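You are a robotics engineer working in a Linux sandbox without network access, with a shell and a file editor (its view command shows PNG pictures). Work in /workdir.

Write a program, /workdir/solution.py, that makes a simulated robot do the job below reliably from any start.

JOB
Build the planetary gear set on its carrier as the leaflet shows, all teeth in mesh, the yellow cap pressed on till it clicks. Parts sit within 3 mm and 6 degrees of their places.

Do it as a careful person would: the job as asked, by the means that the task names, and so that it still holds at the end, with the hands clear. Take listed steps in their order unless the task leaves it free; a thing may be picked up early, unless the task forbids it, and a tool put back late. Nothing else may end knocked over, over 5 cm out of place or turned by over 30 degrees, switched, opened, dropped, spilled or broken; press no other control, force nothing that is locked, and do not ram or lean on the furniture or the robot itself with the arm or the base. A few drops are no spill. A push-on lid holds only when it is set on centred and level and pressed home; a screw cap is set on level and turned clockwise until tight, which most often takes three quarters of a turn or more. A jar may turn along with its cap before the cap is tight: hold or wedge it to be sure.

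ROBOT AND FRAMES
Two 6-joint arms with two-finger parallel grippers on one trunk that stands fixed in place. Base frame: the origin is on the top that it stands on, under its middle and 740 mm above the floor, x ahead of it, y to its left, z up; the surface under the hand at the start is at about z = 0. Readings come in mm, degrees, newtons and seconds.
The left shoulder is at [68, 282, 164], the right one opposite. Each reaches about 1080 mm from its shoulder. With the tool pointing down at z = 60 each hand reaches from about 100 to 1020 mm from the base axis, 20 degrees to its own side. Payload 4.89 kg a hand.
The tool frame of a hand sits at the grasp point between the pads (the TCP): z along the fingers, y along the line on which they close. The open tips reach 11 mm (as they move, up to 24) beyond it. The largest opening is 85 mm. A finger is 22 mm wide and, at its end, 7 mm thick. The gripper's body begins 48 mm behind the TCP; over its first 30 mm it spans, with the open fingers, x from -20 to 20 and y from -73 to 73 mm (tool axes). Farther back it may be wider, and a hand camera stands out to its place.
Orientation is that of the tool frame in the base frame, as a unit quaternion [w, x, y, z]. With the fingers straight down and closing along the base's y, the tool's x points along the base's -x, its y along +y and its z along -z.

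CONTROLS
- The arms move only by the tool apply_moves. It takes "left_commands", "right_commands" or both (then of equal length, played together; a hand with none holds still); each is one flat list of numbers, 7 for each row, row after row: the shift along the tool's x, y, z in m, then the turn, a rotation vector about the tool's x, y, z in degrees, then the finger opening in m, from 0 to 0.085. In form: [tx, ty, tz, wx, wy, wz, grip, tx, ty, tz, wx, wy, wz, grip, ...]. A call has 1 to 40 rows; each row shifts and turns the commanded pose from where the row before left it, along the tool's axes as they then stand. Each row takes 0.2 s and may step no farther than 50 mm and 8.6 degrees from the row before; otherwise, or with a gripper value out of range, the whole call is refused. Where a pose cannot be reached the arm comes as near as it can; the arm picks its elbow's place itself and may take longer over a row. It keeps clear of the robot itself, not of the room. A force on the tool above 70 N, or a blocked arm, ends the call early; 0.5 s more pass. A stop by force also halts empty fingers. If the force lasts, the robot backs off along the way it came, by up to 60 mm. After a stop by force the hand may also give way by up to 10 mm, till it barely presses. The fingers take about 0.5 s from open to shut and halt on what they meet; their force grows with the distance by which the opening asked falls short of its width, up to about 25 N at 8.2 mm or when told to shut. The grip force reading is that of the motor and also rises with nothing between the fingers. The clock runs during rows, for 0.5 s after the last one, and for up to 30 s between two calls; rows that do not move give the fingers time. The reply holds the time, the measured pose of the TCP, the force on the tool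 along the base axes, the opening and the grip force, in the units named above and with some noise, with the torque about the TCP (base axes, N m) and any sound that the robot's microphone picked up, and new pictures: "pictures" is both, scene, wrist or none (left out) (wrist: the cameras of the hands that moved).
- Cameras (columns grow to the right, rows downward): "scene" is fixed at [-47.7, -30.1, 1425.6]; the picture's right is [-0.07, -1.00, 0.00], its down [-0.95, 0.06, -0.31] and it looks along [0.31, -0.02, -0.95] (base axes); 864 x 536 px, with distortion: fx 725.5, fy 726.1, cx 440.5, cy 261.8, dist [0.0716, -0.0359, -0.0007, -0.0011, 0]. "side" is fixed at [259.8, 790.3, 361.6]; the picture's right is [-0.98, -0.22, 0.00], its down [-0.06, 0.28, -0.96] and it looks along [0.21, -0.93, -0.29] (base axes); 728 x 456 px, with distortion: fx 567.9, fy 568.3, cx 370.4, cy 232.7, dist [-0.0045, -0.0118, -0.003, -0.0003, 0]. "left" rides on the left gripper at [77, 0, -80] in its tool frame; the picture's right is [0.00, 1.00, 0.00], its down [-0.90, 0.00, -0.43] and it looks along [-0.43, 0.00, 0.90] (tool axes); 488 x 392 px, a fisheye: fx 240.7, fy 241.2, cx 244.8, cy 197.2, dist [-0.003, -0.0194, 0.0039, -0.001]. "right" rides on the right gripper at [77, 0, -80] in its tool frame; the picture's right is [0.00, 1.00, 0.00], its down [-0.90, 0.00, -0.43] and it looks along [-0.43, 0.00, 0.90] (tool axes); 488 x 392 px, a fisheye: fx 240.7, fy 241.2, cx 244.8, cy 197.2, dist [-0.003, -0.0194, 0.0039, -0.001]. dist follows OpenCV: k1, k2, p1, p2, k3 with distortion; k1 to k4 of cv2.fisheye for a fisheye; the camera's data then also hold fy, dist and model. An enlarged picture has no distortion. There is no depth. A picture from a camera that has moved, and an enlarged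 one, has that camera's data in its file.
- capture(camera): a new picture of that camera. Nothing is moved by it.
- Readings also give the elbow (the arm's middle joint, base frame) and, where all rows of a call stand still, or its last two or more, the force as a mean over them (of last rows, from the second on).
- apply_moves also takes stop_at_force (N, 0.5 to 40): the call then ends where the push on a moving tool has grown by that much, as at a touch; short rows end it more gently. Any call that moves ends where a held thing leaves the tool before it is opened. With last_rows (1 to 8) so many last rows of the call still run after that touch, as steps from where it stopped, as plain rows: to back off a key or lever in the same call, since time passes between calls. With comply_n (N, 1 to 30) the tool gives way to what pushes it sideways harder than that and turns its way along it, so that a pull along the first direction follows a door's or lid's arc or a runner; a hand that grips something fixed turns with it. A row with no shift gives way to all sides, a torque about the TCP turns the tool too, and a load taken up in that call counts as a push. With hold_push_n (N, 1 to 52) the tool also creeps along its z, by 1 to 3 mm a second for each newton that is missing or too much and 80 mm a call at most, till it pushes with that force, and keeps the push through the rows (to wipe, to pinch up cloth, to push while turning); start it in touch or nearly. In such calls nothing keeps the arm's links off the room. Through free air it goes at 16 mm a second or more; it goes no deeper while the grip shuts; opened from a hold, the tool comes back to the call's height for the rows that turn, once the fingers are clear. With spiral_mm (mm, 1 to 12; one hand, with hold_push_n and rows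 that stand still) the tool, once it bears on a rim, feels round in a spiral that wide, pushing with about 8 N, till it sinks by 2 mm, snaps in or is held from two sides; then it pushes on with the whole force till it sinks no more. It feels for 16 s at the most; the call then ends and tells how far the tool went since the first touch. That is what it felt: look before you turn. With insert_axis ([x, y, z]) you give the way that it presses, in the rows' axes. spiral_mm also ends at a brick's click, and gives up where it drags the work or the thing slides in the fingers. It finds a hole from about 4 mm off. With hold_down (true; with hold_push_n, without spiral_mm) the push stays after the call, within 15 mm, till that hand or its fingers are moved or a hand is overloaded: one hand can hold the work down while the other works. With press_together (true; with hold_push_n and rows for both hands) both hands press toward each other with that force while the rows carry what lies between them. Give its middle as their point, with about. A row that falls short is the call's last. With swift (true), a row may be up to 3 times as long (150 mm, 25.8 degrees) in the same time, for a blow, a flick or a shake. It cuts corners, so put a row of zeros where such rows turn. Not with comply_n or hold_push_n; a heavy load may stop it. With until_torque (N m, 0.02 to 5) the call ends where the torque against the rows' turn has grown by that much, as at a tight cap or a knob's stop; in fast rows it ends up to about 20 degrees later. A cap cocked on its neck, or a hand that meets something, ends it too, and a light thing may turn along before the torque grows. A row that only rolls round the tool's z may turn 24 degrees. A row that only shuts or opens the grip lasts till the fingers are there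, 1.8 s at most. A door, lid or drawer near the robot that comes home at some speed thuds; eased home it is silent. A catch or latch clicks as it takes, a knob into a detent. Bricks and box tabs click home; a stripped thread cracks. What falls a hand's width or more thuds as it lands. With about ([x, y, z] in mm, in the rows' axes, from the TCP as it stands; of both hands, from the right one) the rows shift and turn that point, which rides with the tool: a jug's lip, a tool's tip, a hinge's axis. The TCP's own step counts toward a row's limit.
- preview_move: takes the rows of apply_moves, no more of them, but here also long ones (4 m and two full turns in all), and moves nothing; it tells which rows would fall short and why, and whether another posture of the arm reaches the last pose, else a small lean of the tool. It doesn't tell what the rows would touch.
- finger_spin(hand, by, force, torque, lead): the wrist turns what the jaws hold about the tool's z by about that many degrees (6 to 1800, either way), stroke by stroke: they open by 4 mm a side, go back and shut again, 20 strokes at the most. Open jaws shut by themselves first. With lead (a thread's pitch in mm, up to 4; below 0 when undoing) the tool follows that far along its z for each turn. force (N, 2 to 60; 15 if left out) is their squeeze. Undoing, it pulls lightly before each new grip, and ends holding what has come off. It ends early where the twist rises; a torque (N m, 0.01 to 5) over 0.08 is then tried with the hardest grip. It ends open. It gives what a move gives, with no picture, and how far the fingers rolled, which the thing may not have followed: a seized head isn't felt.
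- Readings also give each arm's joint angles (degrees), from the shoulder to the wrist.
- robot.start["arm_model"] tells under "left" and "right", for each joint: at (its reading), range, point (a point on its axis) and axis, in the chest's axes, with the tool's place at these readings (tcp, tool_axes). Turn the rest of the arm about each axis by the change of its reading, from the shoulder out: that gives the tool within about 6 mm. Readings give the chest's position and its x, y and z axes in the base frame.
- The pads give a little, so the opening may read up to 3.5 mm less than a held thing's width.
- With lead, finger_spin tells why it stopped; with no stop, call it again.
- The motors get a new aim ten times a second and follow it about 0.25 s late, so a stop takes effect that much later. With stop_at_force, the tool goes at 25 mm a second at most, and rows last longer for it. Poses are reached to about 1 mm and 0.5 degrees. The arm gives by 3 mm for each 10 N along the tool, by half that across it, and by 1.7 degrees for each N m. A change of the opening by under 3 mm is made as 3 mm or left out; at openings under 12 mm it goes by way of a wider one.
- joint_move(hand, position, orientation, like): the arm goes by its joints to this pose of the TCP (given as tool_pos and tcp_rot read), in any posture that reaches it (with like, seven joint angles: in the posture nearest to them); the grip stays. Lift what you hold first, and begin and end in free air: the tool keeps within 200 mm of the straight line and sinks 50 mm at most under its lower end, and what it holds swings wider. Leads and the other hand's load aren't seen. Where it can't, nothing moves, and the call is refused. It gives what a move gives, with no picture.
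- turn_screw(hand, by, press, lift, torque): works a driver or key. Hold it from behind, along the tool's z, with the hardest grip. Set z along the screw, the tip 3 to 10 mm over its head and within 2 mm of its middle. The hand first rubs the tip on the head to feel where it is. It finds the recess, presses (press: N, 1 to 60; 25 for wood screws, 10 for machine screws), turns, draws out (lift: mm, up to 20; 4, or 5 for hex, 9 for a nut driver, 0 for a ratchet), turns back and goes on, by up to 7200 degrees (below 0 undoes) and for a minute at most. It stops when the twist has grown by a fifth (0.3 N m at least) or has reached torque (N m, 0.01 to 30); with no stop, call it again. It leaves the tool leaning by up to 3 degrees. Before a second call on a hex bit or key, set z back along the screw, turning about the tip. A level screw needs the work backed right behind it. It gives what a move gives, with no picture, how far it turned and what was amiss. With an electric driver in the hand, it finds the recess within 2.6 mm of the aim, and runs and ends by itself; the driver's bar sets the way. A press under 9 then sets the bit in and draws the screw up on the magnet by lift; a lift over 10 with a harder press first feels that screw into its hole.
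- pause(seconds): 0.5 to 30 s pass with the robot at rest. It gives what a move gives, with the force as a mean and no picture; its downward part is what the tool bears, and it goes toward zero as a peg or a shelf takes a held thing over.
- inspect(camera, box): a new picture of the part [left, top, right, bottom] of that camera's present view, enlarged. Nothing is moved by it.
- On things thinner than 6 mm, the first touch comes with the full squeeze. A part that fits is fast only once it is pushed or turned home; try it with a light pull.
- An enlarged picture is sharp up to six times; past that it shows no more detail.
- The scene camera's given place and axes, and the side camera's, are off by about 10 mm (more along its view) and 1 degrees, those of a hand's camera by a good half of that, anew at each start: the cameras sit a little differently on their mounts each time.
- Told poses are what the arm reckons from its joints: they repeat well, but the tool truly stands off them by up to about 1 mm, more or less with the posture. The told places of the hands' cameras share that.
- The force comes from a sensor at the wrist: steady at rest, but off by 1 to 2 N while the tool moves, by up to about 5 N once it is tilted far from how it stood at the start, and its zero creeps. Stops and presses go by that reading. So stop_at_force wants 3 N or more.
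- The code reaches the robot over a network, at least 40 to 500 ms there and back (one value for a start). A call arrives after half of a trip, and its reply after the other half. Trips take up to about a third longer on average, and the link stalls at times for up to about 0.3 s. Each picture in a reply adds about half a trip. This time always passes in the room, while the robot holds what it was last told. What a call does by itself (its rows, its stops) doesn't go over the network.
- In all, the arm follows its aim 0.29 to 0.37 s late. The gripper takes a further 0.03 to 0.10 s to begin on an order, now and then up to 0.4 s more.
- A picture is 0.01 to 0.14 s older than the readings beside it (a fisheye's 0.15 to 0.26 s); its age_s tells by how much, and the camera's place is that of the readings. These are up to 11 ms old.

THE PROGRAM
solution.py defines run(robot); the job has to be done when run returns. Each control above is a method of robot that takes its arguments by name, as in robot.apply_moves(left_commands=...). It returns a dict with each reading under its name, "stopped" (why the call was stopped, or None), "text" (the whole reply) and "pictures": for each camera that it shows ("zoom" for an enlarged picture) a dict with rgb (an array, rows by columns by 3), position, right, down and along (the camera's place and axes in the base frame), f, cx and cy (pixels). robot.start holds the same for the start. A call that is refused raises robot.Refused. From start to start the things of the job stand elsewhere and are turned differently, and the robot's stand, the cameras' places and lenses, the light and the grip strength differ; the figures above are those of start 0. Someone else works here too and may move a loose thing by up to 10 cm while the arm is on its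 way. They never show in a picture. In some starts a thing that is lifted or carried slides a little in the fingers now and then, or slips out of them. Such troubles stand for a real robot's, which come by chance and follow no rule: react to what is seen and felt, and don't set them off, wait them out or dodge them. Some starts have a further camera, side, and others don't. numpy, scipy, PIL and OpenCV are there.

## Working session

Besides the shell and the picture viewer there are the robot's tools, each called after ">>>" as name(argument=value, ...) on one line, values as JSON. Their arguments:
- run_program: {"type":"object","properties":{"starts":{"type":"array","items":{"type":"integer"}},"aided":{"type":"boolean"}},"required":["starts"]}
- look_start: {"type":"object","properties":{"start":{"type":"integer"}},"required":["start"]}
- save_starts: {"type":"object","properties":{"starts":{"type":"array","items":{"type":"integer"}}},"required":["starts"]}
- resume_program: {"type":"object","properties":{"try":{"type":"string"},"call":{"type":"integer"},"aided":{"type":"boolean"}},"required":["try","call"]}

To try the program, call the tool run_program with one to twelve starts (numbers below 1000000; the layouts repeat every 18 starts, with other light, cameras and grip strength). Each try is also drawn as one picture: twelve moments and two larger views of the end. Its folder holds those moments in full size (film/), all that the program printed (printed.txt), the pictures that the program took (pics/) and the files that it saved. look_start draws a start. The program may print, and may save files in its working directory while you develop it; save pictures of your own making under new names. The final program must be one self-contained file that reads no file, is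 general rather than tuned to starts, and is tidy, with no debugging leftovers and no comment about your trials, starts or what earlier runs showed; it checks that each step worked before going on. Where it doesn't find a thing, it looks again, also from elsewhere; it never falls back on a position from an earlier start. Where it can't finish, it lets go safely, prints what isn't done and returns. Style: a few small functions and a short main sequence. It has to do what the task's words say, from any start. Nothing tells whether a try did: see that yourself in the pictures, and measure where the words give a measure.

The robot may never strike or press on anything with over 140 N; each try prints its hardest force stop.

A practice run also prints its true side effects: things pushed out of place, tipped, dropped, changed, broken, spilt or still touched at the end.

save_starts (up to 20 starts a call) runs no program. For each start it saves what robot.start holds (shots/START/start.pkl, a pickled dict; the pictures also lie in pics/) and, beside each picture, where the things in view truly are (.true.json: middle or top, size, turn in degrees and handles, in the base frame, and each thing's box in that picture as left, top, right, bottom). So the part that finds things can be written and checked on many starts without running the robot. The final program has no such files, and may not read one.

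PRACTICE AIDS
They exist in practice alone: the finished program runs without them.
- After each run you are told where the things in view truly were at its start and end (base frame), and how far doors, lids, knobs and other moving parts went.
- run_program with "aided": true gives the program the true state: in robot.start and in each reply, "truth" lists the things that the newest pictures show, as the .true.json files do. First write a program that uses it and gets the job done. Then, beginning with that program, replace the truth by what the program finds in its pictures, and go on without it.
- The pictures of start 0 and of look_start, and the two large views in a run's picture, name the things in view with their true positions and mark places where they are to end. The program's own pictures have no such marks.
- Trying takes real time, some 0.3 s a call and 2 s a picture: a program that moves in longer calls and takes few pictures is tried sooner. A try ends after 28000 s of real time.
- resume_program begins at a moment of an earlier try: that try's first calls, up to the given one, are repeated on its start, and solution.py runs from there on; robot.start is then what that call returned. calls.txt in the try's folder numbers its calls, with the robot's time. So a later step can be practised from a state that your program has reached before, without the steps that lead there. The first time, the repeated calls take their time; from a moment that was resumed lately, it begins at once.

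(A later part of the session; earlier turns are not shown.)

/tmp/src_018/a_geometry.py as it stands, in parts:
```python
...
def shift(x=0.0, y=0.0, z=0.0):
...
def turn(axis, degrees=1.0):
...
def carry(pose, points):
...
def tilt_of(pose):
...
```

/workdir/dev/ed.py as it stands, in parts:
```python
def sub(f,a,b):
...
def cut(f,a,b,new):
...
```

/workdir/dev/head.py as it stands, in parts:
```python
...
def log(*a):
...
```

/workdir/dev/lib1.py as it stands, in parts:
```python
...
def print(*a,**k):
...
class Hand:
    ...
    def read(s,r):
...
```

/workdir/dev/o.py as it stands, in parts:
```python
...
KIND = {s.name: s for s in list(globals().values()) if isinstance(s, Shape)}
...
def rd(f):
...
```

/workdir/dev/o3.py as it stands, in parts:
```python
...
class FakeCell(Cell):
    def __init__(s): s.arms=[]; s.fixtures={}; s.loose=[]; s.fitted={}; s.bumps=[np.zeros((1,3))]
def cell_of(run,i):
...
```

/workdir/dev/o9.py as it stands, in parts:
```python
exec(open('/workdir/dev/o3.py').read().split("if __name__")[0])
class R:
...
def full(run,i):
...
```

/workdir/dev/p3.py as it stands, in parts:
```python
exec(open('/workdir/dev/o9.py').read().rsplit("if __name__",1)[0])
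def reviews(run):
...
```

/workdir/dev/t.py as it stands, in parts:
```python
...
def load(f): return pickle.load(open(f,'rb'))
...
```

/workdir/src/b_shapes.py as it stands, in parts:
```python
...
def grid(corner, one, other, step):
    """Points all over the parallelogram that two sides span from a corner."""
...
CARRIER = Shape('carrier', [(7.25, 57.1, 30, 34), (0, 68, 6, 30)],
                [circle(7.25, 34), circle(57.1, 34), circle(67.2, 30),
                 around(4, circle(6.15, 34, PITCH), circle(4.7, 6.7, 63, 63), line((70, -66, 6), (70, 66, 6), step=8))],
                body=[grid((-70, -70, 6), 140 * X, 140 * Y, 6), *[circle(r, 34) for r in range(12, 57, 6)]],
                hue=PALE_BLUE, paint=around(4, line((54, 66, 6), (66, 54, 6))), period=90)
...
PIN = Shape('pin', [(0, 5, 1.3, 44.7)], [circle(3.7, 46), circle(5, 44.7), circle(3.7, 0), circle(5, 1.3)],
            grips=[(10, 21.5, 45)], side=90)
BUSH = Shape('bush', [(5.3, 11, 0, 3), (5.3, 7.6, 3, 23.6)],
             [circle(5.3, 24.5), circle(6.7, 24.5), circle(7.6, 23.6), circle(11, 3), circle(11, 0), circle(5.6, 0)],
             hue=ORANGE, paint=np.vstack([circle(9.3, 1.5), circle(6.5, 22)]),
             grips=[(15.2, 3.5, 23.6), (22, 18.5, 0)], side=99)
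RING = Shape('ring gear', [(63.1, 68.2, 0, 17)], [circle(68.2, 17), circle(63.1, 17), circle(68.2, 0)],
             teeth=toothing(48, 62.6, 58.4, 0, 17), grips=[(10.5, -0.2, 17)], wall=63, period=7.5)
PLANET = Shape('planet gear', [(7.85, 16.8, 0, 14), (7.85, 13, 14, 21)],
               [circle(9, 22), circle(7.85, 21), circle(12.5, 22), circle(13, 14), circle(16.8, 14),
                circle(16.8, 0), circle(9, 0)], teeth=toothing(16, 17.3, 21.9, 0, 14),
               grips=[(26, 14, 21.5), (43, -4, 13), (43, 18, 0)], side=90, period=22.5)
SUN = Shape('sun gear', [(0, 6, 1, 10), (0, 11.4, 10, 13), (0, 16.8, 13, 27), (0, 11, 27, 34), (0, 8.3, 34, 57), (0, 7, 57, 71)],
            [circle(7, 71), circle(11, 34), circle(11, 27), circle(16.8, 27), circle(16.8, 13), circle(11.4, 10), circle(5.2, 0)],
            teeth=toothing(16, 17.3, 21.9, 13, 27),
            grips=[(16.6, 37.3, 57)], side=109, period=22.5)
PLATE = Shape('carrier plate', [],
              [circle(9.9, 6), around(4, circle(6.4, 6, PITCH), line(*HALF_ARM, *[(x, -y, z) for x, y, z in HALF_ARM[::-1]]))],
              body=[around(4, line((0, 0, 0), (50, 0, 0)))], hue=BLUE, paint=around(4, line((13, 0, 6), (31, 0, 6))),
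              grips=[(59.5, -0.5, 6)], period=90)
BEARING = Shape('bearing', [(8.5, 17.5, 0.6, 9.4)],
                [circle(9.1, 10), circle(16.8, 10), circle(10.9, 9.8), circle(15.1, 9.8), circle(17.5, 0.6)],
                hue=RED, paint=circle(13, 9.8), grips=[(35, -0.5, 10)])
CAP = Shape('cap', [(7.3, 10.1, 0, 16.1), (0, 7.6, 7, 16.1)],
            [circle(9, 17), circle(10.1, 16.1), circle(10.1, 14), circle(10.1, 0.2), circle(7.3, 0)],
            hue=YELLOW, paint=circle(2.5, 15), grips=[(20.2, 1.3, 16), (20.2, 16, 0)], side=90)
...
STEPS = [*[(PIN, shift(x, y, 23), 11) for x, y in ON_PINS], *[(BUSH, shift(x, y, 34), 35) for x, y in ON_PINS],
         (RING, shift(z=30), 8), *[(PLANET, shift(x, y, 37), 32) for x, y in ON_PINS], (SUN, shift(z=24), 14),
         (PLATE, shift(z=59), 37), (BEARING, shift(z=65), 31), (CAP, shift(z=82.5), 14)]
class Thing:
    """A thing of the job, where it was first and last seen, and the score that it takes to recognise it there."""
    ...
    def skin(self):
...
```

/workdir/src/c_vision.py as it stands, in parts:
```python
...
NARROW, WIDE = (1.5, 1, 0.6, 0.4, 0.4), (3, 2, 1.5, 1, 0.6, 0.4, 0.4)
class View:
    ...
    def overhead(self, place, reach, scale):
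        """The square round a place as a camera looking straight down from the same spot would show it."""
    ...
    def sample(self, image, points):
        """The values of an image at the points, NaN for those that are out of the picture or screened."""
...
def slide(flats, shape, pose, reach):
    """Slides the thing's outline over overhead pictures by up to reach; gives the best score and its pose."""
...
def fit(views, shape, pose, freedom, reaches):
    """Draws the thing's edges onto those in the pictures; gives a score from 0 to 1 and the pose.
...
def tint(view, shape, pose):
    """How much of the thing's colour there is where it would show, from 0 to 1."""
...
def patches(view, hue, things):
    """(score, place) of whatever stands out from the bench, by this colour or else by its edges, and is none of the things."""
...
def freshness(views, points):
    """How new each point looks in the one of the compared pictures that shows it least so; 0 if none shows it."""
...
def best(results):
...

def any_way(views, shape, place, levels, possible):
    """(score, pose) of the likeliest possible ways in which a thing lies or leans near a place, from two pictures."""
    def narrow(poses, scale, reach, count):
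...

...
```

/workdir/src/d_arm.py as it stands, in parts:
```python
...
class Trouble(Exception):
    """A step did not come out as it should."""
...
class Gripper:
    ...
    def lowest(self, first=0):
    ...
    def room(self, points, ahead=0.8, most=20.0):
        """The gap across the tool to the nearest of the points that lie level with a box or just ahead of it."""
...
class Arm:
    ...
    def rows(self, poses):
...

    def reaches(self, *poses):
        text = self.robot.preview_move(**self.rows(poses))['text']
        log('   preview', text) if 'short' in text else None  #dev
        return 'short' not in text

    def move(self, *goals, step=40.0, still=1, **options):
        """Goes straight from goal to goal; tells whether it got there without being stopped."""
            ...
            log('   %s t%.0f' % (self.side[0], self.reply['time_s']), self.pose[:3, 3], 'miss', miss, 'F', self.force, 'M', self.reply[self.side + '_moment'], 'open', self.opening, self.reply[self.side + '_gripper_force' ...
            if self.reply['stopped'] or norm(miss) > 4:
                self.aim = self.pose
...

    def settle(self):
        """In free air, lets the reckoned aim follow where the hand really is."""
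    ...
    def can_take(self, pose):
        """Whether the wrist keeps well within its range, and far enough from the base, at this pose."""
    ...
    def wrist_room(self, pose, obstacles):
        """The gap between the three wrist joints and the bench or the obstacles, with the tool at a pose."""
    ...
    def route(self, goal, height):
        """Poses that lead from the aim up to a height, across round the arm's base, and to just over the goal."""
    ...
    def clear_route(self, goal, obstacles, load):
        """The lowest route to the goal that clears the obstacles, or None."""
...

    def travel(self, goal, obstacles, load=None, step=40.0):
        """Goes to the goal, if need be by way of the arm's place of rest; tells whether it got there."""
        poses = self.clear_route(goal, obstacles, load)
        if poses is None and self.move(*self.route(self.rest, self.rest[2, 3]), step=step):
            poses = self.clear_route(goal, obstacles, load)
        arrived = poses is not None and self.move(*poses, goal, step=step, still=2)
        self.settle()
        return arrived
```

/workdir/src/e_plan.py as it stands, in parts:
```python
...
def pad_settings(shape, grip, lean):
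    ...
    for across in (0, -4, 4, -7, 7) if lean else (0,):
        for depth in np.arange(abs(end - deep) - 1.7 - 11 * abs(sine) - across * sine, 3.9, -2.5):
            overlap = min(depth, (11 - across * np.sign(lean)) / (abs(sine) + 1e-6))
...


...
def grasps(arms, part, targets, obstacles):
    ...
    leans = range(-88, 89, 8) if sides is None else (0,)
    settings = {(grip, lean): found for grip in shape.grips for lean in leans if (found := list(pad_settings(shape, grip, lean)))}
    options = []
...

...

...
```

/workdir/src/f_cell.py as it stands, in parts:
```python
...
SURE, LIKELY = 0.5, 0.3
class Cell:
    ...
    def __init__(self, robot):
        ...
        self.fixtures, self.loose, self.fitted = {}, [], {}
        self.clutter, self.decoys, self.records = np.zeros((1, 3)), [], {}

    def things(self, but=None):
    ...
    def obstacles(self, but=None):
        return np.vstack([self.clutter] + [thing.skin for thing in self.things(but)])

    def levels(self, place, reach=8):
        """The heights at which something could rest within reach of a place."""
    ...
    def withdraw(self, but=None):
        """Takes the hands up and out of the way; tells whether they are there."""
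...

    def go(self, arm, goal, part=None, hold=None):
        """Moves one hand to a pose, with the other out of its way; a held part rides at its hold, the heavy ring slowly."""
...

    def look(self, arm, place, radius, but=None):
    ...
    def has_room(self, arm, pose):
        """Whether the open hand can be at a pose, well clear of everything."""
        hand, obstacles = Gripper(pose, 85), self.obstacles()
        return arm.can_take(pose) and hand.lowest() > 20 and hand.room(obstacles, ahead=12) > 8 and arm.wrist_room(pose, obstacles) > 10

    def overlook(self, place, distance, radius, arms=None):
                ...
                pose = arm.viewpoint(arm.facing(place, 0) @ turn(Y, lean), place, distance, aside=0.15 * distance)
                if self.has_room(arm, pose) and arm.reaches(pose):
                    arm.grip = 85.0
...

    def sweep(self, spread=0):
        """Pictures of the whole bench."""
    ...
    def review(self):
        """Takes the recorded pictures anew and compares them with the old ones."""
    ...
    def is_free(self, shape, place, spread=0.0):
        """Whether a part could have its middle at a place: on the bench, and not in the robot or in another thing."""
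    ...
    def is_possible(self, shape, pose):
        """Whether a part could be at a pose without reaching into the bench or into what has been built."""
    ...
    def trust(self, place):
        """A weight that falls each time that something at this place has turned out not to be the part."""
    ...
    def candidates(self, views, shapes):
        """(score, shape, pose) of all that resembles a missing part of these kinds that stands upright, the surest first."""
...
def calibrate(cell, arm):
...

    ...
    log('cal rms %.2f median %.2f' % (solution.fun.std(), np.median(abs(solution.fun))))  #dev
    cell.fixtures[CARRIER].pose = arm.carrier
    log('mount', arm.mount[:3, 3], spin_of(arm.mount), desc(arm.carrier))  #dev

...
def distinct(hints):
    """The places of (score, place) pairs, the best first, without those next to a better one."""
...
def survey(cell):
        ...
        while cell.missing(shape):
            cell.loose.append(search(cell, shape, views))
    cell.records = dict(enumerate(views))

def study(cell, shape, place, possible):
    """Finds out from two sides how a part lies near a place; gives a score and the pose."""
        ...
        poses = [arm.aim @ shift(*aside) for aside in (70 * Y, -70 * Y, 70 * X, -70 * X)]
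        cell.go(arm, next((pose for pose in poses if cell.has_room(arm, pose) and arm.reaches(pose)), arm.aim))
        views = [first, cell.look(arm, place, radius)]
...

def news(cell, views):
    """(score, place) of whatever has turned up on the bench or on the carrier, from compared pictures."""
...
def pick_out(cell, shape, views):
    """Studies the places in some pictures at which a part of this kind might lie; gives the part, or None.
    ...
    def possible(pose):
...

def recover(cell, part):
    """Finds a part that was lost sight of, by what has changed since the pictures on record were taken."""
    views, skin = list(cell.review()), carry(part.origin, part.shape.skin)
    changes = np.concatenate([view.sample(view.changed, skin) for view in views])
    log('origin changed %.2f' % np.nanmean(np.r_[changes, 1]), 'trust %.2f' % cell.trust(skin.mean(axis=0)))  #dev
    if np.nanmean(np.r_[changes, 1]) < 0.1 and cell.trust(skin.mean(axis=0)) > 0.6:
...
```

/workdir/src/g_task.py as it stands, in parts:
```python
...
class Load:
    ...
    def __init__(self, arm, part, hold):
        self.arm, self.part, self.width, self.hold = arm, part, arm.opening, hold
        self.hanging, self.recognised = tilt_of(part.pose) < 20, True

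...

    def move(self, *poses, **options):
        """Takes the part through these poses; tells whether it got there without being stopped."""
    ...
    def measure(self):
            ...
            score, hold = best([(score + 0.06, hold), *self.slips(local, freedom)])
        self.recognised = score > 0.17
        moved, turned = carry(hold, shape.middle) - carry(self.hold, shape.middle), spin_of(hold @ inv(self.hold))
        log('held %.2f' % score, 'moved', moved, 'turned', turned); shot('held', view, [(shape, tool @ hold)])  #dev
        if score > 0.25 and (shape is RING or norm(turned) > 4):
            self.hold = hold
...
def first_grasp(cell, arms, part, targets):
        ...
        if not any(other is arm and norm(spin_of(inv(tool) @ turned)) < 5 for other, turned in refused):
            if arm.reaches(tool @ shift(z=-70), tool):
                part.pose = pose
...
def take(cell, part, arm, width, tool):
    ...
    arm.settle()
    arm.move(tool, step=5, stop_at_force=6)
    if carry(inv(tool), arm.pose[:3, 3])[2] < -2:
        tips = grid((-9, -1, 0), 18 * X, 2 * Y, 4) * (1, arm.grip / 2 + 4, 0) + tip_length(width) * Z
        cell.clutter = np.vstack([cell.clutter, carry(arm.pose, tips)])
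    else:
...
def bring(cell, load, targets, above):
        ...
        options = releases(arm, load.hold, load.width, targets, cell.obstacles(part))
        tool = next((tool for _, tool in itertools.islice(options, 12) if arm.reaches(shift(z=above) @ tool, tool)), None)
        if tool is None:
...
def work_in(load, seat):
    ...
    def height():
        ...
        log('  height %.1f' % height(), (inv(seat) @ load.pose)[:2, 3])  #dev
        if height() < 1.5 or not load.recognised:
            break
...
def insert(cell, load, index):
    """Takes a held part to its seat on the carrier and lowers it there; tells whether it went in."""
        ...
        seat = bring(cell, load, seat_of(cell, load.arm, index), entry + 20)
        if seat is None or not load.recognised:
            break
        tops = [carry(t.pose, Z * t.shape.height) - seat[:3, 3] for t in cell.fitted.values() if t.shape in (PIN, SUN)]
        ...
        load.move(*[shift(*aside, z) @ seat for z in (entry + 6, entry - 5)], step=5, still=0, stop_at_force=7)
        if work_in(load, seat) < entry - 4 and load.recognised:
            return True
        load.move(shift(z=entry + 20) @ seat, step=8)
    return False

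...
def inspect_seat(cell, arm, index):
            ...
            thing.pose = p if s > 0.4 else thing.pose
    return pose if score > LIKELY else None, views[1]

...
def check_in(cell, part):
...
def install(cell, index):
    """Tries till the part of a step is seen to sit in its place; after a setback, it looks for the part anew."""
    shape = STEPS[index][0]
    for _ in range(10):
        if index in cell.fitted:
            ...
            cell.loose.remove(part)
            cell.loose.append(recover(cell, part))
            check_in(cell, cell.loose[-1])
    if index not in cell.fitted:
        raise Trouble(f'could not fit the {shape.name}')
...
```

```bash
cd /workdir; f(){ grep -v 'preview\|   also' | sed 's/miss.*F \[/F[/;s/ M \[[^]]*\]//;s/  */ /g' | cut -c1-150; }; sed -n '1356,1389p;1500,1515p' runs/020_start15/log.txt | f; echo; sed -n '879,903p;937,1005p' runs/020_start4/log.txt | f
```

```text
study cap [454.79 125.64 11. ] 0.57 [456.7 128.42 0.78] tilt 12.6 yaw 154.0
 shot p391_study 
 shot p392_study 
PLAN cap [456.7 128.42 0.78] tilt 12.6 yaw 154.0 | left [451.35 131.95 29.56] tilt 12.6 yaw -83.3 
 l t2630 [443.7 80. 116.3] F[ 0.2 0.6 -1.6] open 85.0 0.0 
seen 0.47 [455.89 127.36 0.91] tilt 12.7 yaw 154.6
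 shot p393_cap 
 l t2633 [438.3 138.8 92.8] F[ 1.1 0.5 -1.6] open 85.0 0.1 
seen 0.50 [455.49 129.32 1.8 ] tilt 12.0 yaw 155.2
 shot p394_cap 
 l t2636 [438.8 138.6 94.4] F[ 1.3 0.3 -1.3] open 28.5 0.1 
 l t2638 [446.2 134.7 53.3] F[-0.1 1. -1.1] open 28.5 0.1 
 l t2641 [450.3 132.6 31.1] F[ 0.2 0.8 -1.1] open 28.5 0.0 
 l t2642 [450.2 132.6 31.1] F[-0.2 0.4 -1.3] open 19.9 20.9 
 l t2644 [450.1 132.6 50.9] F[ 0.8 0.1 -0.5] open 19.9 20.5 
 l t2649 [384.7 -0.9 146.5] F[ 0.4 0.2 -2.2] open 19.9 20.8 
held 0.40 moved [ 0.04 -0.14 8.78] turned [-0.37 0.03 0. ]
 shot p395_held 
 l t2652 [385. 0.6 130.5] F[ 0.6 1. -1.6] open 19.9 20.6 
 l t2654 [386. -0.2 126.9] F[ 0.7 0.4 -0.2] open 19.9 21.4 stopped in row 5 (left hand): the force on the tool changed by as much as was asked; the co
held 0.45 moved [-8.13 -0.09 5.59] turned [ -0.24 -42.09 -0.46]
 shot p396_held 
 height 2.4 [-7.22 13.01]
 l t2663 [396.4 -13. 121.2] F[ 4.8 -2.9 2.1] open 19.9 20.3 
 height -2.0 [-0.45 -0.5 ]
 l t2666 [397. -13.4 121.5] F[ 0.8 0.7 -3. ] open 28.5 0.0 
 l t2667 [400.5 -18.8 129.7] F[ 0.7 0.6 -3.1] open 28.5 0.1 
 l t2669 [422.4 -44.1 167.5] F[ 1.2 0.2 -3.1] open 28.5 0.0 
 l t2672 [389.9 -5.9 170.7] F[ 0.8 -0.2 -1.3] open 85.0 0.0 
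 l t2677 [381.1 -7.4 170.3] F[ 1.3 0.6 -1.5] open 85.0 0.1 
SEAT cap 0.00 [-7.98 8.74 -0.36] tilt 0.6 yaw -0.0
 shot p397_seat 
 shot p398_seat 
TROUBLE the cap is not in its place [384.87 0.28 88.95]
study cap [439.11 -39.19 53.98] 0.68 [438.76 -36.54 51.28] tilt 149.0 yaw -94.5
 shot p457_study 
 shot p458_study 
PLAN cap [438.76 -36.54 51.28] tilt 149.0 yaw -94.5 | left [440.54 -36.45 70.87] tilt 8.4 yaw -97.3 staged
 l t2938 [440.9 -92.6 150.9] F[ 0.5 0. -1.5] open 85.0 0.1 
seen 0.00 [438.27 -35.38 51.47] tilt 149.1 yaw -99.6
 shot p459_cap 
TROUBLE the cap is not where it was [437.54 -40.75 44. ]

PLAN sun gear [517.05 293.86 29.16] tilt 109.0 yaw 16.8 | left [570.81 302.24 31.1 ] tilt 23.2 yaw 6.7 staged
 r t1303 [ 459. -419.8 339.2] F[0.4 0.7 0.2] open 85.2 0.1 
 l t1306 [614.9 330. 150. ] F[-1.6 -1.5 -1.7] open 85.2 0.0 
seen 0.51 [517.36 293.6 29.23] tilt 109.1 yaw 16.9
 shot p202_sun_gear [('sun gear', [552.0, 296.0, 18.0], 109)]
 l t1309 [593.1 316.3 90.3] F[-1.3 -1.8 -2. ] open 85.2 0.0 
seen 0.51 [517.33 293.64 29.27] tilt 109.1 yaw 16.7
 shot p203_sun_gear [('sun gear', [552.0, 296.0, 18.0], 109)]
 l t1312 [583.5 309.5 65.5] F[-1. -1.4 -2.1] open 24.4 0.1 
 l t1314 [571.1 301.5 30.5] F[-1.2 -2.1 -1.2] open 24.4 0.1 
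 l t1316 [571.2 301.6 30.5] F[-1.7 -0.8 -2. ] open 16.4 24.5 
 l t1317 [571.1 301.4 50.3] F[-0.8 -1.3 -5. ] open 16.4 25.0 
 l t1322 [540.5 79. 55.4] F[-0.9 -1.5 -1.5] open 16.4 25.0 
held 0.53 moved [0.23 0.12 0.02] turned [ 0.49 -0.08 -0.05]
 shot p204_held [('sun gear', [531.0, 96.0, 42.0], 109)]
 l t1328 [541.3 79.2 31.2] F[-0.9 -0.2 -2.9] open 16.4 24.6 stopped in row 11 (left hand): the force on the tool changed by as much as was asked; the 
 l t1330 [541.4 79.3 31.3] F[-1. -0.3 -0.6] open 24.8 0.1 
 l t1331 [544.3 75.1 45.9] F[-0.6 -1.6 0.2] open 24.8 0.0 
 l t1332 [554.2 60.2 91.7] F[-0.6 -2.3 -0.2] open 24.8 0.0 
phases [ 0.7 -1.01 -1.61 -1.45]
PLAN sun gear [513.22 126.13 29.73] tilt 109.0 yaw -40.0 | left [539.14 66.09 29.36] tilt 56.3 yaw -57.1 
 l t1337 [581.6 61.4 146.3] F[-0.5 -0.6 0. ] open 85.2 0.0 
seen 0.31 [508.19 122.68 29.59] tilt 109.1 yaw -28.2
 shot p205_sun_gear [('sun gear', [528.0, 94.0, 18.0], 109)]
TROUBLE the sun gear is not where it was [530. 97.06 18.18]
study sun gear [510.66 89.74 11. ] 0.43 [507.58 122.35 30.08] tilt 109.2 yaw -65.7
 shot p224_study [('sun gear', [528.0, 94.0, 18.0], 109)]
 shot p225_study [('sun gear', [528.0, 94.0, 18.0], 109)]
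phases [ 0.7 -1.01 -1.61 -1.45]
PLAN sun gear [507.58 122.35 30.08] tilt 109.2 yaw -65.7 | left [538.94 64.97 29.43] tilt 56.5 yaw -51.8 
 l t1422 [578.2 58.8 146.5] F[-1.2 -0.5 -0.1] open 85.2 0.0 
seen 0.45 [507.72 122.3 30.05] tilt 109.2 yaw -65.8
 shot p226_sun_gear [('sun gear', [528.0, 94.0, 18.0], 109)]
phases [ 0.7 -1.01 -1.61 -1.45]
 l t1427 [554. 13. 65.5] F[ 0.5 -4.2 0.4] open 85.2 0.0 
seen 0.38 [507.91 121.8 29.83] tilt 110.0 yaw -65.7
 shot p227_sun_gear [('sun gear', [528.0, 94.0, 18.0], 109)]
phases [ 0.7 -1.01 -1.61 -1.45]
 l t1430 [546. 40.8 44.1] F[ 0.4 -4.5 0.8] open 24.8 0.1 
 l t1432 [539.8 64.1 28.1] F[ 0.5 -3.8 0.5] open 24.8 0.0 
 l t1434 [540. 64.2 28.2] F[ 0.8 -3.7 0.7] open 16.4 24.9 
 l t1435 [540.8 63.9 48.6] F[ 0.7 -3.5 -2.2] open 16.4 25.1 
phases [ 0.7 -1.01 -1.61 -1.45]
 l t1441 [381. 22.2 120.2] F[-2.3 0.7 -7.2] open 16.4 25.1 
held 0.56 moved [-8.4 -0.37 6.95] turned [ 1.16 -33.14 1.38]
 shot p228_held [('sun gear', [386.0, -11.0, 97.0], 31)]
 l t1448 [377. 13. 131.] F[-0.8 0.7 -3.9] open 16.4 25.0 
held 0.42 moved [2.4 0.13 0.37] turned [0.54 8.73 0.4 ]
 shot p229_held [('sun gear', [384.0, 2.0, 93.0], 9)]
 l t1453 [375.4 16.2 130.1] F[-1.9 1.6 -4.6] open 13.6 24.7 
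held 0.41 moved [ 2.18 -0.46 2.49] turned [-0.18 -0.82 0.92]
 shot p230_held 
 l t1457 [375.3 15.6 113.7] F[-1.3 0.8 -4.4] open 13.6 25.1 stopped in row 6 (left hand): the force on the tool changed by as much as was asked; the c
 l t1459 [374.8 15.8 113.1] F[-1.3 1.3 -3.3] open 13.6 24.9 stopped in row 3 (left hand): the force on the tool changed by as much as was asked; the c
held 0.39 moved [-2.97 0.8 6.14] turned [ 2.46 -3.34 2.31]
 shot p231_held 
 height 10.5 [6.73 4.55]
 l t1467 [371.3 17.6 110.7] F[-1.6 1.3 1.9] open 13.6 24.2 
 l t1469 [370.5 17.6 110.5] F[-1.1 0.8 -2.5] open 13.6 25.1 stopped in row 3 (left hand): the force on the tool changed by as much as was asked; the c
held 0.42 moved [-4.27 0.45 0.76] turned [ 0.24 -5.33 -0.49]
 shot p232_held [('planet gear', [424.0, 0.0, 49.0], 7), ('sun gear', [385.0, 1.0, 71.0], 7)]
 height 8.0 [5.63 3.84]
 l t1477 [371.8 16.9 111.2] F[-2.1 0.7 1.9] open 13.6 24.5 
 l t1479 [371.3 16.4 111.3] F[-1.8 0.6 -0.9] open 13.6 24.8 stopped in row 3 (left hand): the force on the tool changed by as much as was asked; the c
held 0.52 moved [-2.57 -0.01 -1.41] turned [-0.8 -8.16 -1.85]
 shot p233_held [('planet gear', [424.0, 0.0, 49.0], 6), ('sun gear', [385.0, 0.0, 71.0], 10)]
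 height 9.0 [5.26 4.79]
 l t1490 [374.8 13.4 113.6] F[-0.9 1.1 0.9] open 13.6 24.6 
 l t1491 [374.3 13.6 113.8] F[-1.2 1.7 -2.2] open 13.6 24.9 stopped in row 3 (left hand): the force on the tool changed by as much as was asked; the c
held 0.54 moved [-2.08 -0.1 0.85] turned [-0.57 -7.6 -2.03]
 shot p234_held [('planet gear', [424.0, 0.0, 49.0], 6), ('sun gear', [385.0, 0.0, 71.0], 9)]
 height 8.6 [5.83 4.19]
 l t1495 [374.6 13.5 113.8] F[-0.9 0.3 -1.3] open 24.4 0.5 
 l t1497 [372.2 16.6 128.5] F[-1.4 -0.2 -2. ] open 24.0 0.0 
 l t1498 [365.2 25.8 176.2] F[-0.4 0.7 -1.7] open 24.0 0.0 
 l t1501 [389. -6. 168.9] F[-1.2 0. -0.7] open 84.8 0.0 
 l t1505 [391.9 2.7 169.6] F[-0.8 -0.3 -0.3] open 84.8 0.0 
SEAT sun gear 0.30 [-3.69 1.43 9.18] tilt 0.1 yaw -1.3
 shot p235_seat [('sun gear', [379.0, 3.0, 67.0], 23)]
 shot p236_seat [('sun gear', [379.0, 3.0, 67.0], 23)]
phases [ 0.7 -1.01 -1.61 -1.45]
PLAN sun gear [380.68 2.39 33.06] tilt 0.1 yaw -1.5 | left [380.71 2.24 96.06] tilt 0.1 yaw -57.0 
 l t1510 [415.1 -51.1 196.6] F[-0.8 -0.8 -1.1] open 84.8 0.0 
seen 0.46 [380.64 2.76 33.16] tilt 0.5 yaw -2.0
 shot p237_sun_gear [('sun gear', [379.0, 3.0, 67.0], 23)]
phases [ 0.7 -1.01 -1.61 -1.45]
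 l t1513 [380.4 2.9 161.1] F[-0.3 -0.3 0.2] open 84.8 0.1 
seen 0.38 [380.75 2.62 32.39] tilt 0.5 yaw -2.6
 shot p238_sun_gear [('sun gear', [379.0, 3.0, 67.0], 23)]
phases [ 0.7 -1.01 -1.61 -1.45]
 l t1516 [380.8 2.8 139.8] F[-0.2 -1. -0.4] open 24.8 0.1 
 l t1518 [380.8 2.5 108.7] F[-1.1 -0.1 -0.9] open 24.8 0.0 stopped in row 9 (left hand): the force on the tool changed by as much as was asked; the co
 l t1520 [380.7 2.5 173.3] F[-1. -0.5 -0.7] open 24.8 0.1 
TROUBLE the fingers did not get hold of the sun gear [380.75 2.62 67.89]
```

```bash
cd /workdir; R=runs/020_start15; python3 mont.py v/b.png 4 330 $R/p391_study.jpg $R/p392_study.jpg $R/p394_cap.jpg $R/p395_held.jpg $R/p396_held.jpg $R/p457_study.jpg $R/p458_study.jpg $R/p459_cap.jpg
```

```text
(no output)
```

View /workdir/v/b.png

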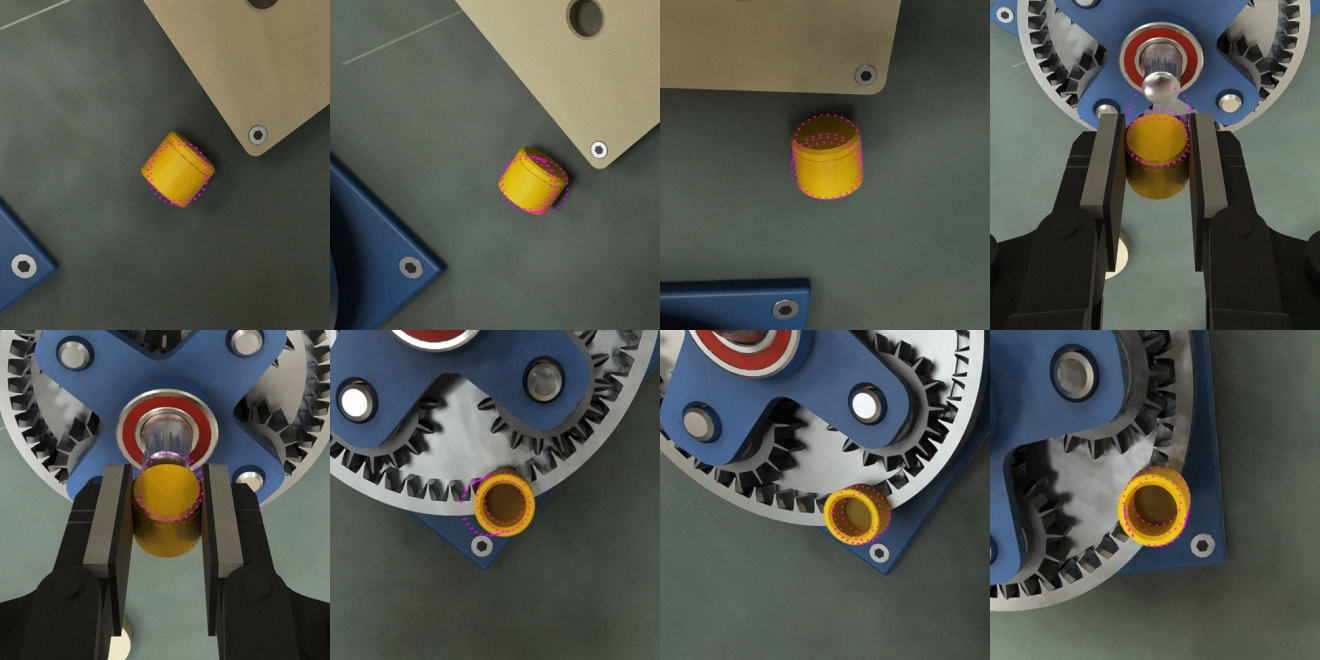

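```bash
cd /workdir; python3 - <<'E'
import glob,re,collections,numpy as np
S=collections.defaultdict(list);H=collections.defaultdict(list);N=collections.defaultdict(list)
for f in sorted(glob.glob('runs/01[5-9]_*/log.txt')+glob.glob('runs/02*/log.txt')):
    cur=None
    for l in open(f):
        if m:=re.match(r'PLAN ([a-z ]+) \[',l): cur=m[1]
        if m:=re.match(r'SEAT ([a-z ]+) ([-\d.]+) ',l): S[m[1]].append(float(m[2]))
        if m:=re.match(r'held ([-\d.]+)',l): H[cur].append(float(m[1]))
        if m:=re.match(r'seen ([-\d.]+)',l): N[cur].append(float(m[1]))
for n,D in (('seat',S),('held',H),('seen',N)):
    for k,v in D.items(): v=sorted(v); print(n,k,len(v),v[:7],'med',v[len(v)//2])
E
grep -h -B0 'origin changed' runs/020_*/log.txt | tr '\n' ';' | sed 's/origin changed//g'
```

```text
seat pin 65 [0.1, 0.14, 0.32, 0.45, 0.46, 0.46, 0.47] med 0.62
seat bush 50 [0.58, 0.59, 0.6, 0.62, 0.63, 0.63, 0.64] med 0.8
seat ring gear 14 [0.68, 0.74, 0.75, 0.75, 0.76, 0.76, 0.77] med 0.77
seat planet gear 44 [0.49, 0.51, 0.56, 0.57, 0.58, 0.58, 0.58] med 0.63
seat sun gear 9 [-0.0, 0.3, 0.65, 0.65, 0.66, 0.66, 0.69] med 0.66
seat carrier plate 7 [0.7, 0.73, 0.75, 0.77, 0.89, 0.89, 0.91] med 0.77
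seat bearing 7 [0.58, 0.67, 0.69, 0.72, 0.76, 0.8, 0.86] med 0.72
seat cap 6 [0.0, 0.65, 0.68, 0.73, 0.73, 0.85] med 0.73
held pin 67 [0.44, 0.46, 0.46, 0.46, 0.48, 0.5, 0.5] med 0.57
held bush 54 [0.4, 0.43, 0.49, 0.51, 0.52, 0.55, 0.57] med 0.81
held ring gear 14 [0.23, 0.26, 0.28, 0.31, 0.34, 0.35, 0.36] med 0.37
held planet gear 53 [0.42, 0.43, 0.43, 0.43, 0.44, 0.45, 0.45] med 0.52
held sun gear 28 [0.05, 0.07, 0.08, 0.11, 0.14, 0.28, 0.29] med 0.51
held carrier plate 7 [0.54, 0.55, 0.62, 0.63, 0.79, 0.8, 0.82] med 0.63
held bearing 12 [0.25, 0.43, 0.49, 0.49, 0.5, 0.61, 0.61] med 0.61
held cap 10 [0.4, 0.45, 0.59, 0.63, 0.74, 0.75, 0.75] med 0.75
seen pin 192 [0.01, 0.04, 0.06, 0.06, 0.07, 0.08, 0.09] med 0.76
seen bush 119 [0.0, 0.0, 0.0, 0.06, 0.18, 0.25, 0.25] med 0.89
seen ring gear 56 [0.59, 0.61, 0.63, 0.64, 0.65, 0.66, 0.66] med 0.76
seen planet gear 90 [0.72, 0.72, 0.73, 0.73, 0.74, 0.75, 0.75] med 0.83
seen sun gear 28 [0.0, -0.0, 0.02, 0.31, 0.38, 0.38, 0.45] med 0.71
seen carrier plate 14 [0.74, 0.76, 0.77, 0.78, 0.8, 0.82, 0.82] med 0.83
seen bearing 15 [0.45, 0.51, 0.69, 0.75, 0.77, 0.83, 0.84] med 0.86
seen cap 30 [0.0, 0.0, 0.0, 0.0, 0.09, 0.09, 0.17] med 0.69
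 0.78 trust 1.00;--; 0.96 trust 0.70;--; 0.00 trust 0.70;--; 0.00 trust 0.49;--; 0.23 trust 1.00;--; 0.00 trust 0.70;--; 0.19 trust 0.70;--; 0.59 trust 0.70;--; 0.71 trust 0.70;--; 0.63 trust 0.70;--; 0.69 trust 1.00;--; 1.00 trust 1.00;--; 0.00 trust 1.00;--; 0.00 trust 0.70;--; 0.00 trust 0.49;--; 0.96 trust 0.70;--; 0.54 trust 1.00;--; 0.14 trust 1.00;--; 0.92 trust 1.00;--; 0.22 trust 1.00;--; 0.54 trust 1.00;--; 0.86 trust 1.00;--; 0.00 trust 0.70;--; 0.00 trust 0.49;
```

```bash
cd /workdir; rm -rf /tmp/src_020; cp -r src /tmp/src_020; cat > /tmp/e.py <<'E'
import sys; sys.path.insert(0,'/workdir/dev')
from ed import *
# shapes
sub('b_shapes.py',"grips=[(16.6, 37.3, 57)], side=109","grips=[(16.6, 37.3, 57), (43, 3, 27), (43, 37, 13)], side=109")
# vision
cut('c_vision.py','def any_way(',None,'''def postures(shape, tilts, place, levels):
    """The poses in which a thing, at one of these tilts, has its middle over a place and reaches down to one of the levels."""
    for tilt in tilts:
        for yaw in np.linspace(0, 360, int(30 * np.sin(np.radians(tilt))) + 1, endpoint=False):
            for roll in range(0, 90, 8) if shape is PLATE else (0,):
                pose = turn(Z, yaw) @ turn(Y, tilt) @ turn(Z, roll) @ shift(*-shape.middle)
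                yield from (shift(*place[:2], level - carry(pose, shape.skin)[:, 2].min()) @ pose for level in levels)


def any_way(views, shape, place, levels, possible):
    """(score, pose) of the likeliest possible ways in which a thing rests or, less likely, leans near a place."""
    def narrow(poses, scale, reach, count):
        flats = [view.overhead(place, shape.size + 50, np.clip(scale / shape.size, 0.5, 1.8)) for view in views]
        found = sorted((slide(flats, shape, pose, reach) for pose in poses), key=lambda f: -f[0] * tint(flats[0], shape, f[1]))
        return itertools.islice(filter(possible, (pose for _, pose in found)), count)

    most = 180 if shape in (BUSH, PLANET, SUN, CAP) else 90 if shape in (PIN, BEARING) else 36
    resting = np.array([tilt for tilt in (0, shape.side, 180) if tilt is not None and tilt <= most])
    swings = [shift(*shape.middle) @ turn((x, y, 0)) @ shift(*-shape.middle) for x in (-4, 0, 4) for y in (-4, 0, 4)]
    for tilts, count, give in ((resting, 5, 1), (np.arange(12, most, 12), 9, 10)):
        rough = narrow(postures(shape, tilts, place, levels), 28, 14 + shape.size / 2, 2 * count)
        for pose in narrow([shift(z=z) @ pose @ swing for pose in rough for swing in swings for z in (-3, 0, 4)], 60, 6, count):
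            score, pose = fit(views, shape, pose, (5, 5, 5, give, give, 10), WIDE)
            if possible(pose):
                weight = 1 if abs(resting - tilt_of(pose)).min() < 4.5 else 0.75
                yield weight * score * max(tint(view, shape, pose) for view in views), pose


''')
# arm
cut('d_arm.py','    def reaches(','    def move(','''    def reaches(self, *poses):
        text = self.robot.preview_move(**self.rows(poses))['text']
        log('   preview', text[:150]) if 'short' in text else None  #dev
        return 'short' not in text

''')
sub('d_arm.py',"if self.reply['stopped'] or norm(miss) > 4:","if self.reply['stopped'] or norm(miss) > 4 + 0.02 * norm(self.aim[:3, 3] - begin[:3, 3]):")
cut('d_arm.py','    def travel(',None,'''    def travel(self, goal, obstacles, load=None, step=40.0):
        """Goes to the goal, if need be away from its base first and by way of its place of rest; tells whether it got there."""
        for detour in (False, True):
            if detour:
                outward = self.aim[:2, 3] - self.base
                self.move(shift(*60 * outward / norm(outward), 60) @ self.aim, step=8, stop_at_force=10)
                self.move(*self.route(self.rest, self.rest[2, 3]), step=step)
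            if poses := self.clear_route(goal, obstacles, load):
                arrived = self.move(*poses, goal, step=step, still=2)
                self.settle()
                if arrived or self.reply['stopped']:
                    return arrived
        return False


''')
# planner
sub('e_plan.py',"11 * abs(sine) - across * sine, 3.9, -2.5)","11 * abs(sine) - across * sine, 14 if shape is RING else 3.9, -2.5)")
sub('e_plan.py',"    settings = {(grip, lean): found for grip in shape.grips for","    grips = shape.grips[shape is SUN and int(tilt_of(part.pose) > 60):]  # Held level by its shaft, the sun gear swings round.\n    settings = {(grip, lean): found for grip in grips for")
# cell
sub('f_cell.py',"self.clutter, self.decoys, self.records = np.zeros((1, 3)), [], {}","self.clutter, self.bumps, self.decoys, self.records = np.zeros((1, 3)), [], [], {}")
sub('f_cell.py',"np.vstack([self.clutter] + [thing","np.vstack([self.clutter, *self.bumps] + [thing")
sub('f_cell.py',"    def go(self, arm","""    def reaches(self, arm, *poses):
        self.withdraw(arm)
        return arm.reaches(*poses)

    def can_work(self, arm, tool):
        \"\"\"Whether a hand can get to a pose and away from it, along the tool and straight up, with something to spare.\"\"\"
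        return self.reaches(arm, tool @ shift(z=-70), tool @ shift(z=5), shift(z=60) @ tool)

    def go(self, arm""")
sub('f_cell.py',"""        return arm.can_take(pose) and hand.lowest() > 20 and hand.room(obstacles, ahead=12) > 8 and arm.wrist_room(pose, obstacles) > 10
""","""        return (arm.can_take(pose) and hand.lowest() > 20 and hand.room(obstacles, ahead=12) > 8
                and arm.wrist_room(pose, obstacles) > 10 and self.reaches(arm, pose))
""")
sub('f_cell.py',"if self.has_room(arm, pose) and arm.reaches(pose):","if self.has_room(arm, pose):")
sub('f_cell.py',"if cell.has_room(arm, pose) and arm.reaches(pose))","if cell.has_room(arm, pose))")
sub('f_cell.py',"    cell.fixtures[CARRIER].pose = arm.carrier\n","    cell.fixtures[CARRIER].pose, cell.records[CARRIER] = arm.carrier, arm.look(middle, 78)\n")
sub('f_cell.py',"""            cell.loose.append(search(cell, shape, views))
    cell.records = dict(enumerate(views))""","""            cell.loose.append(search(cell, shape, views) or search(cell, shape, cell.sweep(70)) or last_search(cell, shape))
    cell.records.update(enumerate(views))""")
cut('f_cell.py','def news(',None,'''def pick_out(cell, shape, hints, allowed, least=0.2):
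    """Studies the best of some (score, place) hints at a part of this kind; gives the part, if it is in an allowed pose, or None."""
    places = distinct([(score * cell.trust(place), place) for score, place in hints if cell.is_free(shape, place, 0.25)])
    log('hints', [p.round() for p in places[:6]])  #dev
    found = [(least, None)]
    for place in places[:6]:
        score, pose = study(cell, shape, place, lambda pose: allowed(pose) and cell.is_possible(shape, pose))
        if score:
            found.append((score * cell.trust(carry(pose, shape.middle)) ** 0.5, Thing(shape, pose, least=0.65 * score)))
        if best(found)[0] > 0.34:
            break
        cell.decoys.append(place)
    return best(found)[1]


def likenesses(cell, shape, views, allowed):
    """(score, place) of what looks like an upright part of this kind in an allowed pose."""
    return [(score, carry(pose, shape.middle)) for score, _, pose in cell.candidates(views, [shape]) if score > 0.2 and allowed(pose)]


def search(cell, shape, views):
    """Finds a part of this kind that lies on the bench, starting from pictures of that; or gives None."""
    def on_bench(pose):
        return carry(pose, shape.skin)[:, 2].min() < 17

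    hints = [patch for view in views for patch in patches(view, shape.hue, cell.things()) if shape is not RING]
    return pick_out(cell, shape, hints + likenesses(cell, shape, views, on_bench), on_bench)


def last_search(cell, shape):
    part = search(cell, shape, cell.sweep(-50))
    if not part:
        raise Trouble(f'found no {shape.name}')
    return part


def news(cell, views):
    """(score, place) of whatever has turned up on the bench or on the carrier, from compared pictures, the carrier's first."""
    above = np.vstack([grid((-70, -70, z), 140 * X, 140 * Y, 4) for z in range(38, min(100, 39 + 6 * len(cell.fitted)), 8)])
    above = carry(cell.fixtures[CARRIER].pose, above)
    places = np.vstack([grid((-60, -700, 11), 850 * X, 1400 * Y, 4), above[freshness(views[:1], above) > 0]])
    return [(value, place) for value, place in zip(freshness(views, places), places) if value > 0.2]


def recover(cell, part):
    """Finds a part that was lost sight of: where it lay at first, by what has changed since then, or by a new search."""
    def is_new(pose):
        return freshness(views, carry(pose, shape.skin[::9])).mean() > 0.22

    def is_at_origin(pose):
        return norm(carry(pose, shape.middle) - origin.middle) < 25

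    shape, origin, views = part.shape, Thing(part.shape, part.origin), list(cell.review())
    moved = np.nanmean(np.concatenate([[1], *[view.sample(view.changed, origin.skin) for view in views]])) > 0.35
    log('origin changed', moved, 'trust %.2f' % cell.trust(origin.middle))  #dev
    hints = news(cell, views) + likenesses(cell, shape, views, is_new)
    found = (not moved and pick_out(cell, shape, [(1, origin.middle)], is_at_origin, least=0.3) or pick_out(cell, shape, hints, is_new)
             or search(cell, shape, cell.sweep(70)) or pick_out(cell, shape, hints, is_new) or last_search(cell, shape))
    part.pose, part.least = found.pose, found.least


''')
# task
sub('g_task.py',"self.hanging, self.recognised = tilt_of(part.pose) < 20, True","self.hanging, self.firm = tilt_of(part.pose) < 20, True")
sub('g_task.py',"        self.recognised = score > 0.17\n","")
sub('g_task.py',"        if score > 0.25 and (shape is RING","        self.firm &= score > 0.17 and (score < 0.25 or norm(turned) < 15)\n        if score > 0.25 and (shape is RING")
sub('g_task.py',"if arm.reaches(tool @ shift(z=-70), tool):","if cell.can_work(arm, tool):")
sub('g_task.py',"if arm.reaches(shift(z=above) @ tool, tool)), None)","if cell.can_work(arm, tool)), None)")
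sub('g_task.py',"cell.clutter = np.vstack([cell.clutter, carry(arm.pose, tips)])","cell.bumps.append(carry(arm.pose, tips))")
sub('g_task.py',"""    arm.move(tool, step=5, stop_at_force=6)
    if carry(inv(tool), arm.pose[:3, 3])[2] < -2:""","""    if not arm.move(tool, step=5, stop_at_force=6) and carry(inv(tool), arm.pose[:3, 3])[2] < -2:""")
sub('g_task.py',"if height() < 1.5 or not load.recognised:","if height() < 1.5 or not load.firm:")
sub('g_task.py',"""        if seat is None or not load.recognised:
            break""","""        if seat is None or not load.firm:
            break""")
sub('g_task.py',"""< entry - 4 and load.recognised:
            return True
        load.move(shift(z=entry + 20) @ seat, step=8)
""","""< entry - 4 and load.firm:
            return True
        load.move(shift(z=seat[2, 3] + entry + 20 - load.pose[2, 3]) @ load.pose, step=8)
        if not load.firm:
            break
""")
sub('g_task.py',"return pose if score > LIKELY else None, views[1]","return pose if score > 0.4 else None, views[1]")
sub('g_task.py',"""            cell.loose.append(recover(cell, part))
            check_in(cell, cell.loose[-1])
""","""            recover(cell, part)
            cell.loose.append(part)
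            check_in(cell, part)
""")
sub('g_task.py',"    shape = STEPS[index][0]\n    for _ in range(10):","    shape, cell.bumps = STEPS[index][0], []\n    for _ in range(10):")
E
python3 /tmp/e.py && ./mk.sh && sed -i 's/s.bumps=\[np.zeros((1,3))\]/s.bumps=[]/; s/s.arms=\[\];/s.arms=[]; s.withdraw=lambda *a: True;/' dev/o3.py && cat > dev/q1.py <<'E'
exec(open('/workdir/dev/o9.py').read().rsplit("if __name__",1)[0])
# all studies of runs, with the new any_way
for run in sys.argv[1:]:
    st=0; L=open(run+'/log.txt').read().split('\n')
    for k,l in enumerate(L):
        if l.startswith('STEP'): st=int(l.split()[1])
        m=re.match(r'study ([a-z ]+) \[(.*?)\] ([\d.]+) ?(.*)',l)
        if m and float(m[3])>0.15:
            sh=KIND[m[1]]; place=np.array(m[2].split(),float)
            fs=[run+'/'+re.search(r'shot (\S+)',L[k+j])[1]+'.pkl' for j in (1,2)]
            c=full(run,st); c.loose=[t for t in c.loose if t.shape is not sh]
            V=[rd(f)[0] for f in fs]; t=time.time()
            F=sorted(any_way(V,sh,place,c.levels(place,sh.size),lambda p:c.is_possible(sh,p)),key=lambda f:-f[0])
            print(fs[0][5:-10],m[1],'old',m[3],re.sub(' +',' ',m[4])[:40],'| new',*['%.2f %s t%.0f'%(s,p[:3,3].round(),tilt_of(p)) for s,p in F[:1]],'%.0fs'%(time.time()-t))
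E
timeout 570 python3 dev/q1.py runs/020_start15 runs/020_start4
```

```text
020_start15/p054 bush old 0.93 [281.33 160.76 11.28] tilt 0.7 yaw -0.0 | new 0.92 [281. 161.  11.] t2 10s
020_start15/p081 bush old 0.95 [427.75 315.78 11.47] tilt 0.2 yaw -0.0 | new 0.94 [428. 316.  12.] t0 7s
020_start15/p139 bush old 0.36 [352.75 9.46 70.04] tilt 27.3 yaw -165.5 | new 0.27 [353.   9.  70.] t27 28s
020_start15/p173 bush old 0.35 [343.57 0.59 54.32] tilt 43.2 yaw 45.2 | new 0.27 [343.   1.  54.] t44 28s
020_start15/p175 bush old 0.30 [382.63 40.45 65.49] tilt 143.9 yaw 58.1 | new 0.22 [382.  41.  65.] t143 26s
020_start15/p177 bush old 0.78 [476.28 370.66 10.59] tilt 98.0 yaw 0.0 | new 0.75 [476. 371.  11.] t98 6s
020_start15/p237 ring gear old 0.74 [ 259.22 -412.15 -0.07] tilt 0.5 yaw 1.5 | new 0.74 [ 259. -412.   -0.] t0 5s
020_start15/p259 ring gear old 0.69 [ 264.35 -407.46 -0.27] tilt 0.4 yaw 0.6 | new 0.70 [ 264. -407.   -0.] t1 5s
020_start15/p281 ring gear old 0.71 [ 265.73 -406.56 -0.14] tilt 0.1 yaw 0.8 | new 0.71 [ 266. -407.   -0.] t1 6s
020_start15/p303 ring gear old 0.69 [ 273.24 -393.84 0.26] tilt 0.5 yaw 0.8 | new 0.70 [ 273. -394.    0.] t1 5s
020_start15/p325 ring gear old 0.72 [ 277.23 -386.37 -0.35] tilt 0.1 yaw 0.9 | new 0.72 [ 277. -386.   -0.] t0 5s
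020_start15/p391 cap old 0.57 [456.7 128.42 0.78] tilt 12.6 yaw 154.0 | new 0.57 [453. 131.   2.] t4 6s
020_start15/p457 cap old 0.68 [438.76 -36.54 51.28] tilt 149.0 yaw -94 | new 0.49 [439. -37.  51.] t148 22s
020_start15/p488 cap old 0.95 [438.46 -35.89 63.48] tilt 179.9 yaw 116 | new 0.94 [438. -36.  63.] t180 32s
020_start4/p011 sun gear old 0.39 [517.05 293.86 29.16] tilt 109.0 yaw 16. | new 0.38 [517. 294.  29.] t109 9s
020_start4/p077 ring gear old 0.18 [ 400.37 -333.16 7.44] tilt 6.4 yaw -100 | new 0.10 [ 400. -335.   10.] t6 5s
020_start4/p083 ring gear old 0.71 [ 400.56 -330.53 5.24] tilt 5.6 yaw 157. | new 0.70 [ 400. -330.    5.] t4 5s
020_start4/p105 ring gear old 0.60 [ 398.59 -198.19 9.56] tilt 5.6 yaw 100. | new 0.52 [ 399. -197.    6.] t4 6s
020_start4/p127 ring gear old 0.59 [ 401.39 -194.99 8.17] tilt 6.8 yaw 100. | new 0.52 [ 401. -194.    5.] t4 5s
020_start4/p149 ring gear old 0.56 [386.92 -69.88 20.92] tilt 18.9 yaw -98. | new 0.42 [387. -70.  21.] t19 7s
020_start4/p185 planet gear old 0.82 [ 302.26 -104.53 -0.56] tilt 0.6 yaw -54 | new 0.82 [ 302. -104.   -1.] t3 8s
020_start4/p224 sun gear old 0.43 [507.58 122.35 30.08] tilt 109.2 yaw -65 | new 0.42 [508. 122.  30.] t109 10s
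020_start4/p276 sun gear old 0.20 [371.26 46.1 87.57] tilt 145.0 yaw -55.9 | new 0.15 [335.  81.  25.] t105 35s
020_start4/p280 sun gear old 0.16 [403.17 -33.36 59.92] tilt 95.3 yaw 174. | new 0.16 [305. -49.  26.] t109 34s
020_start4/p282 sun gear old 0.69 [390.69 -3.02 33.96] tilt 23.9 yaw 134.6 | new 0.51 [391.  -3.  34.] t24 32s
```

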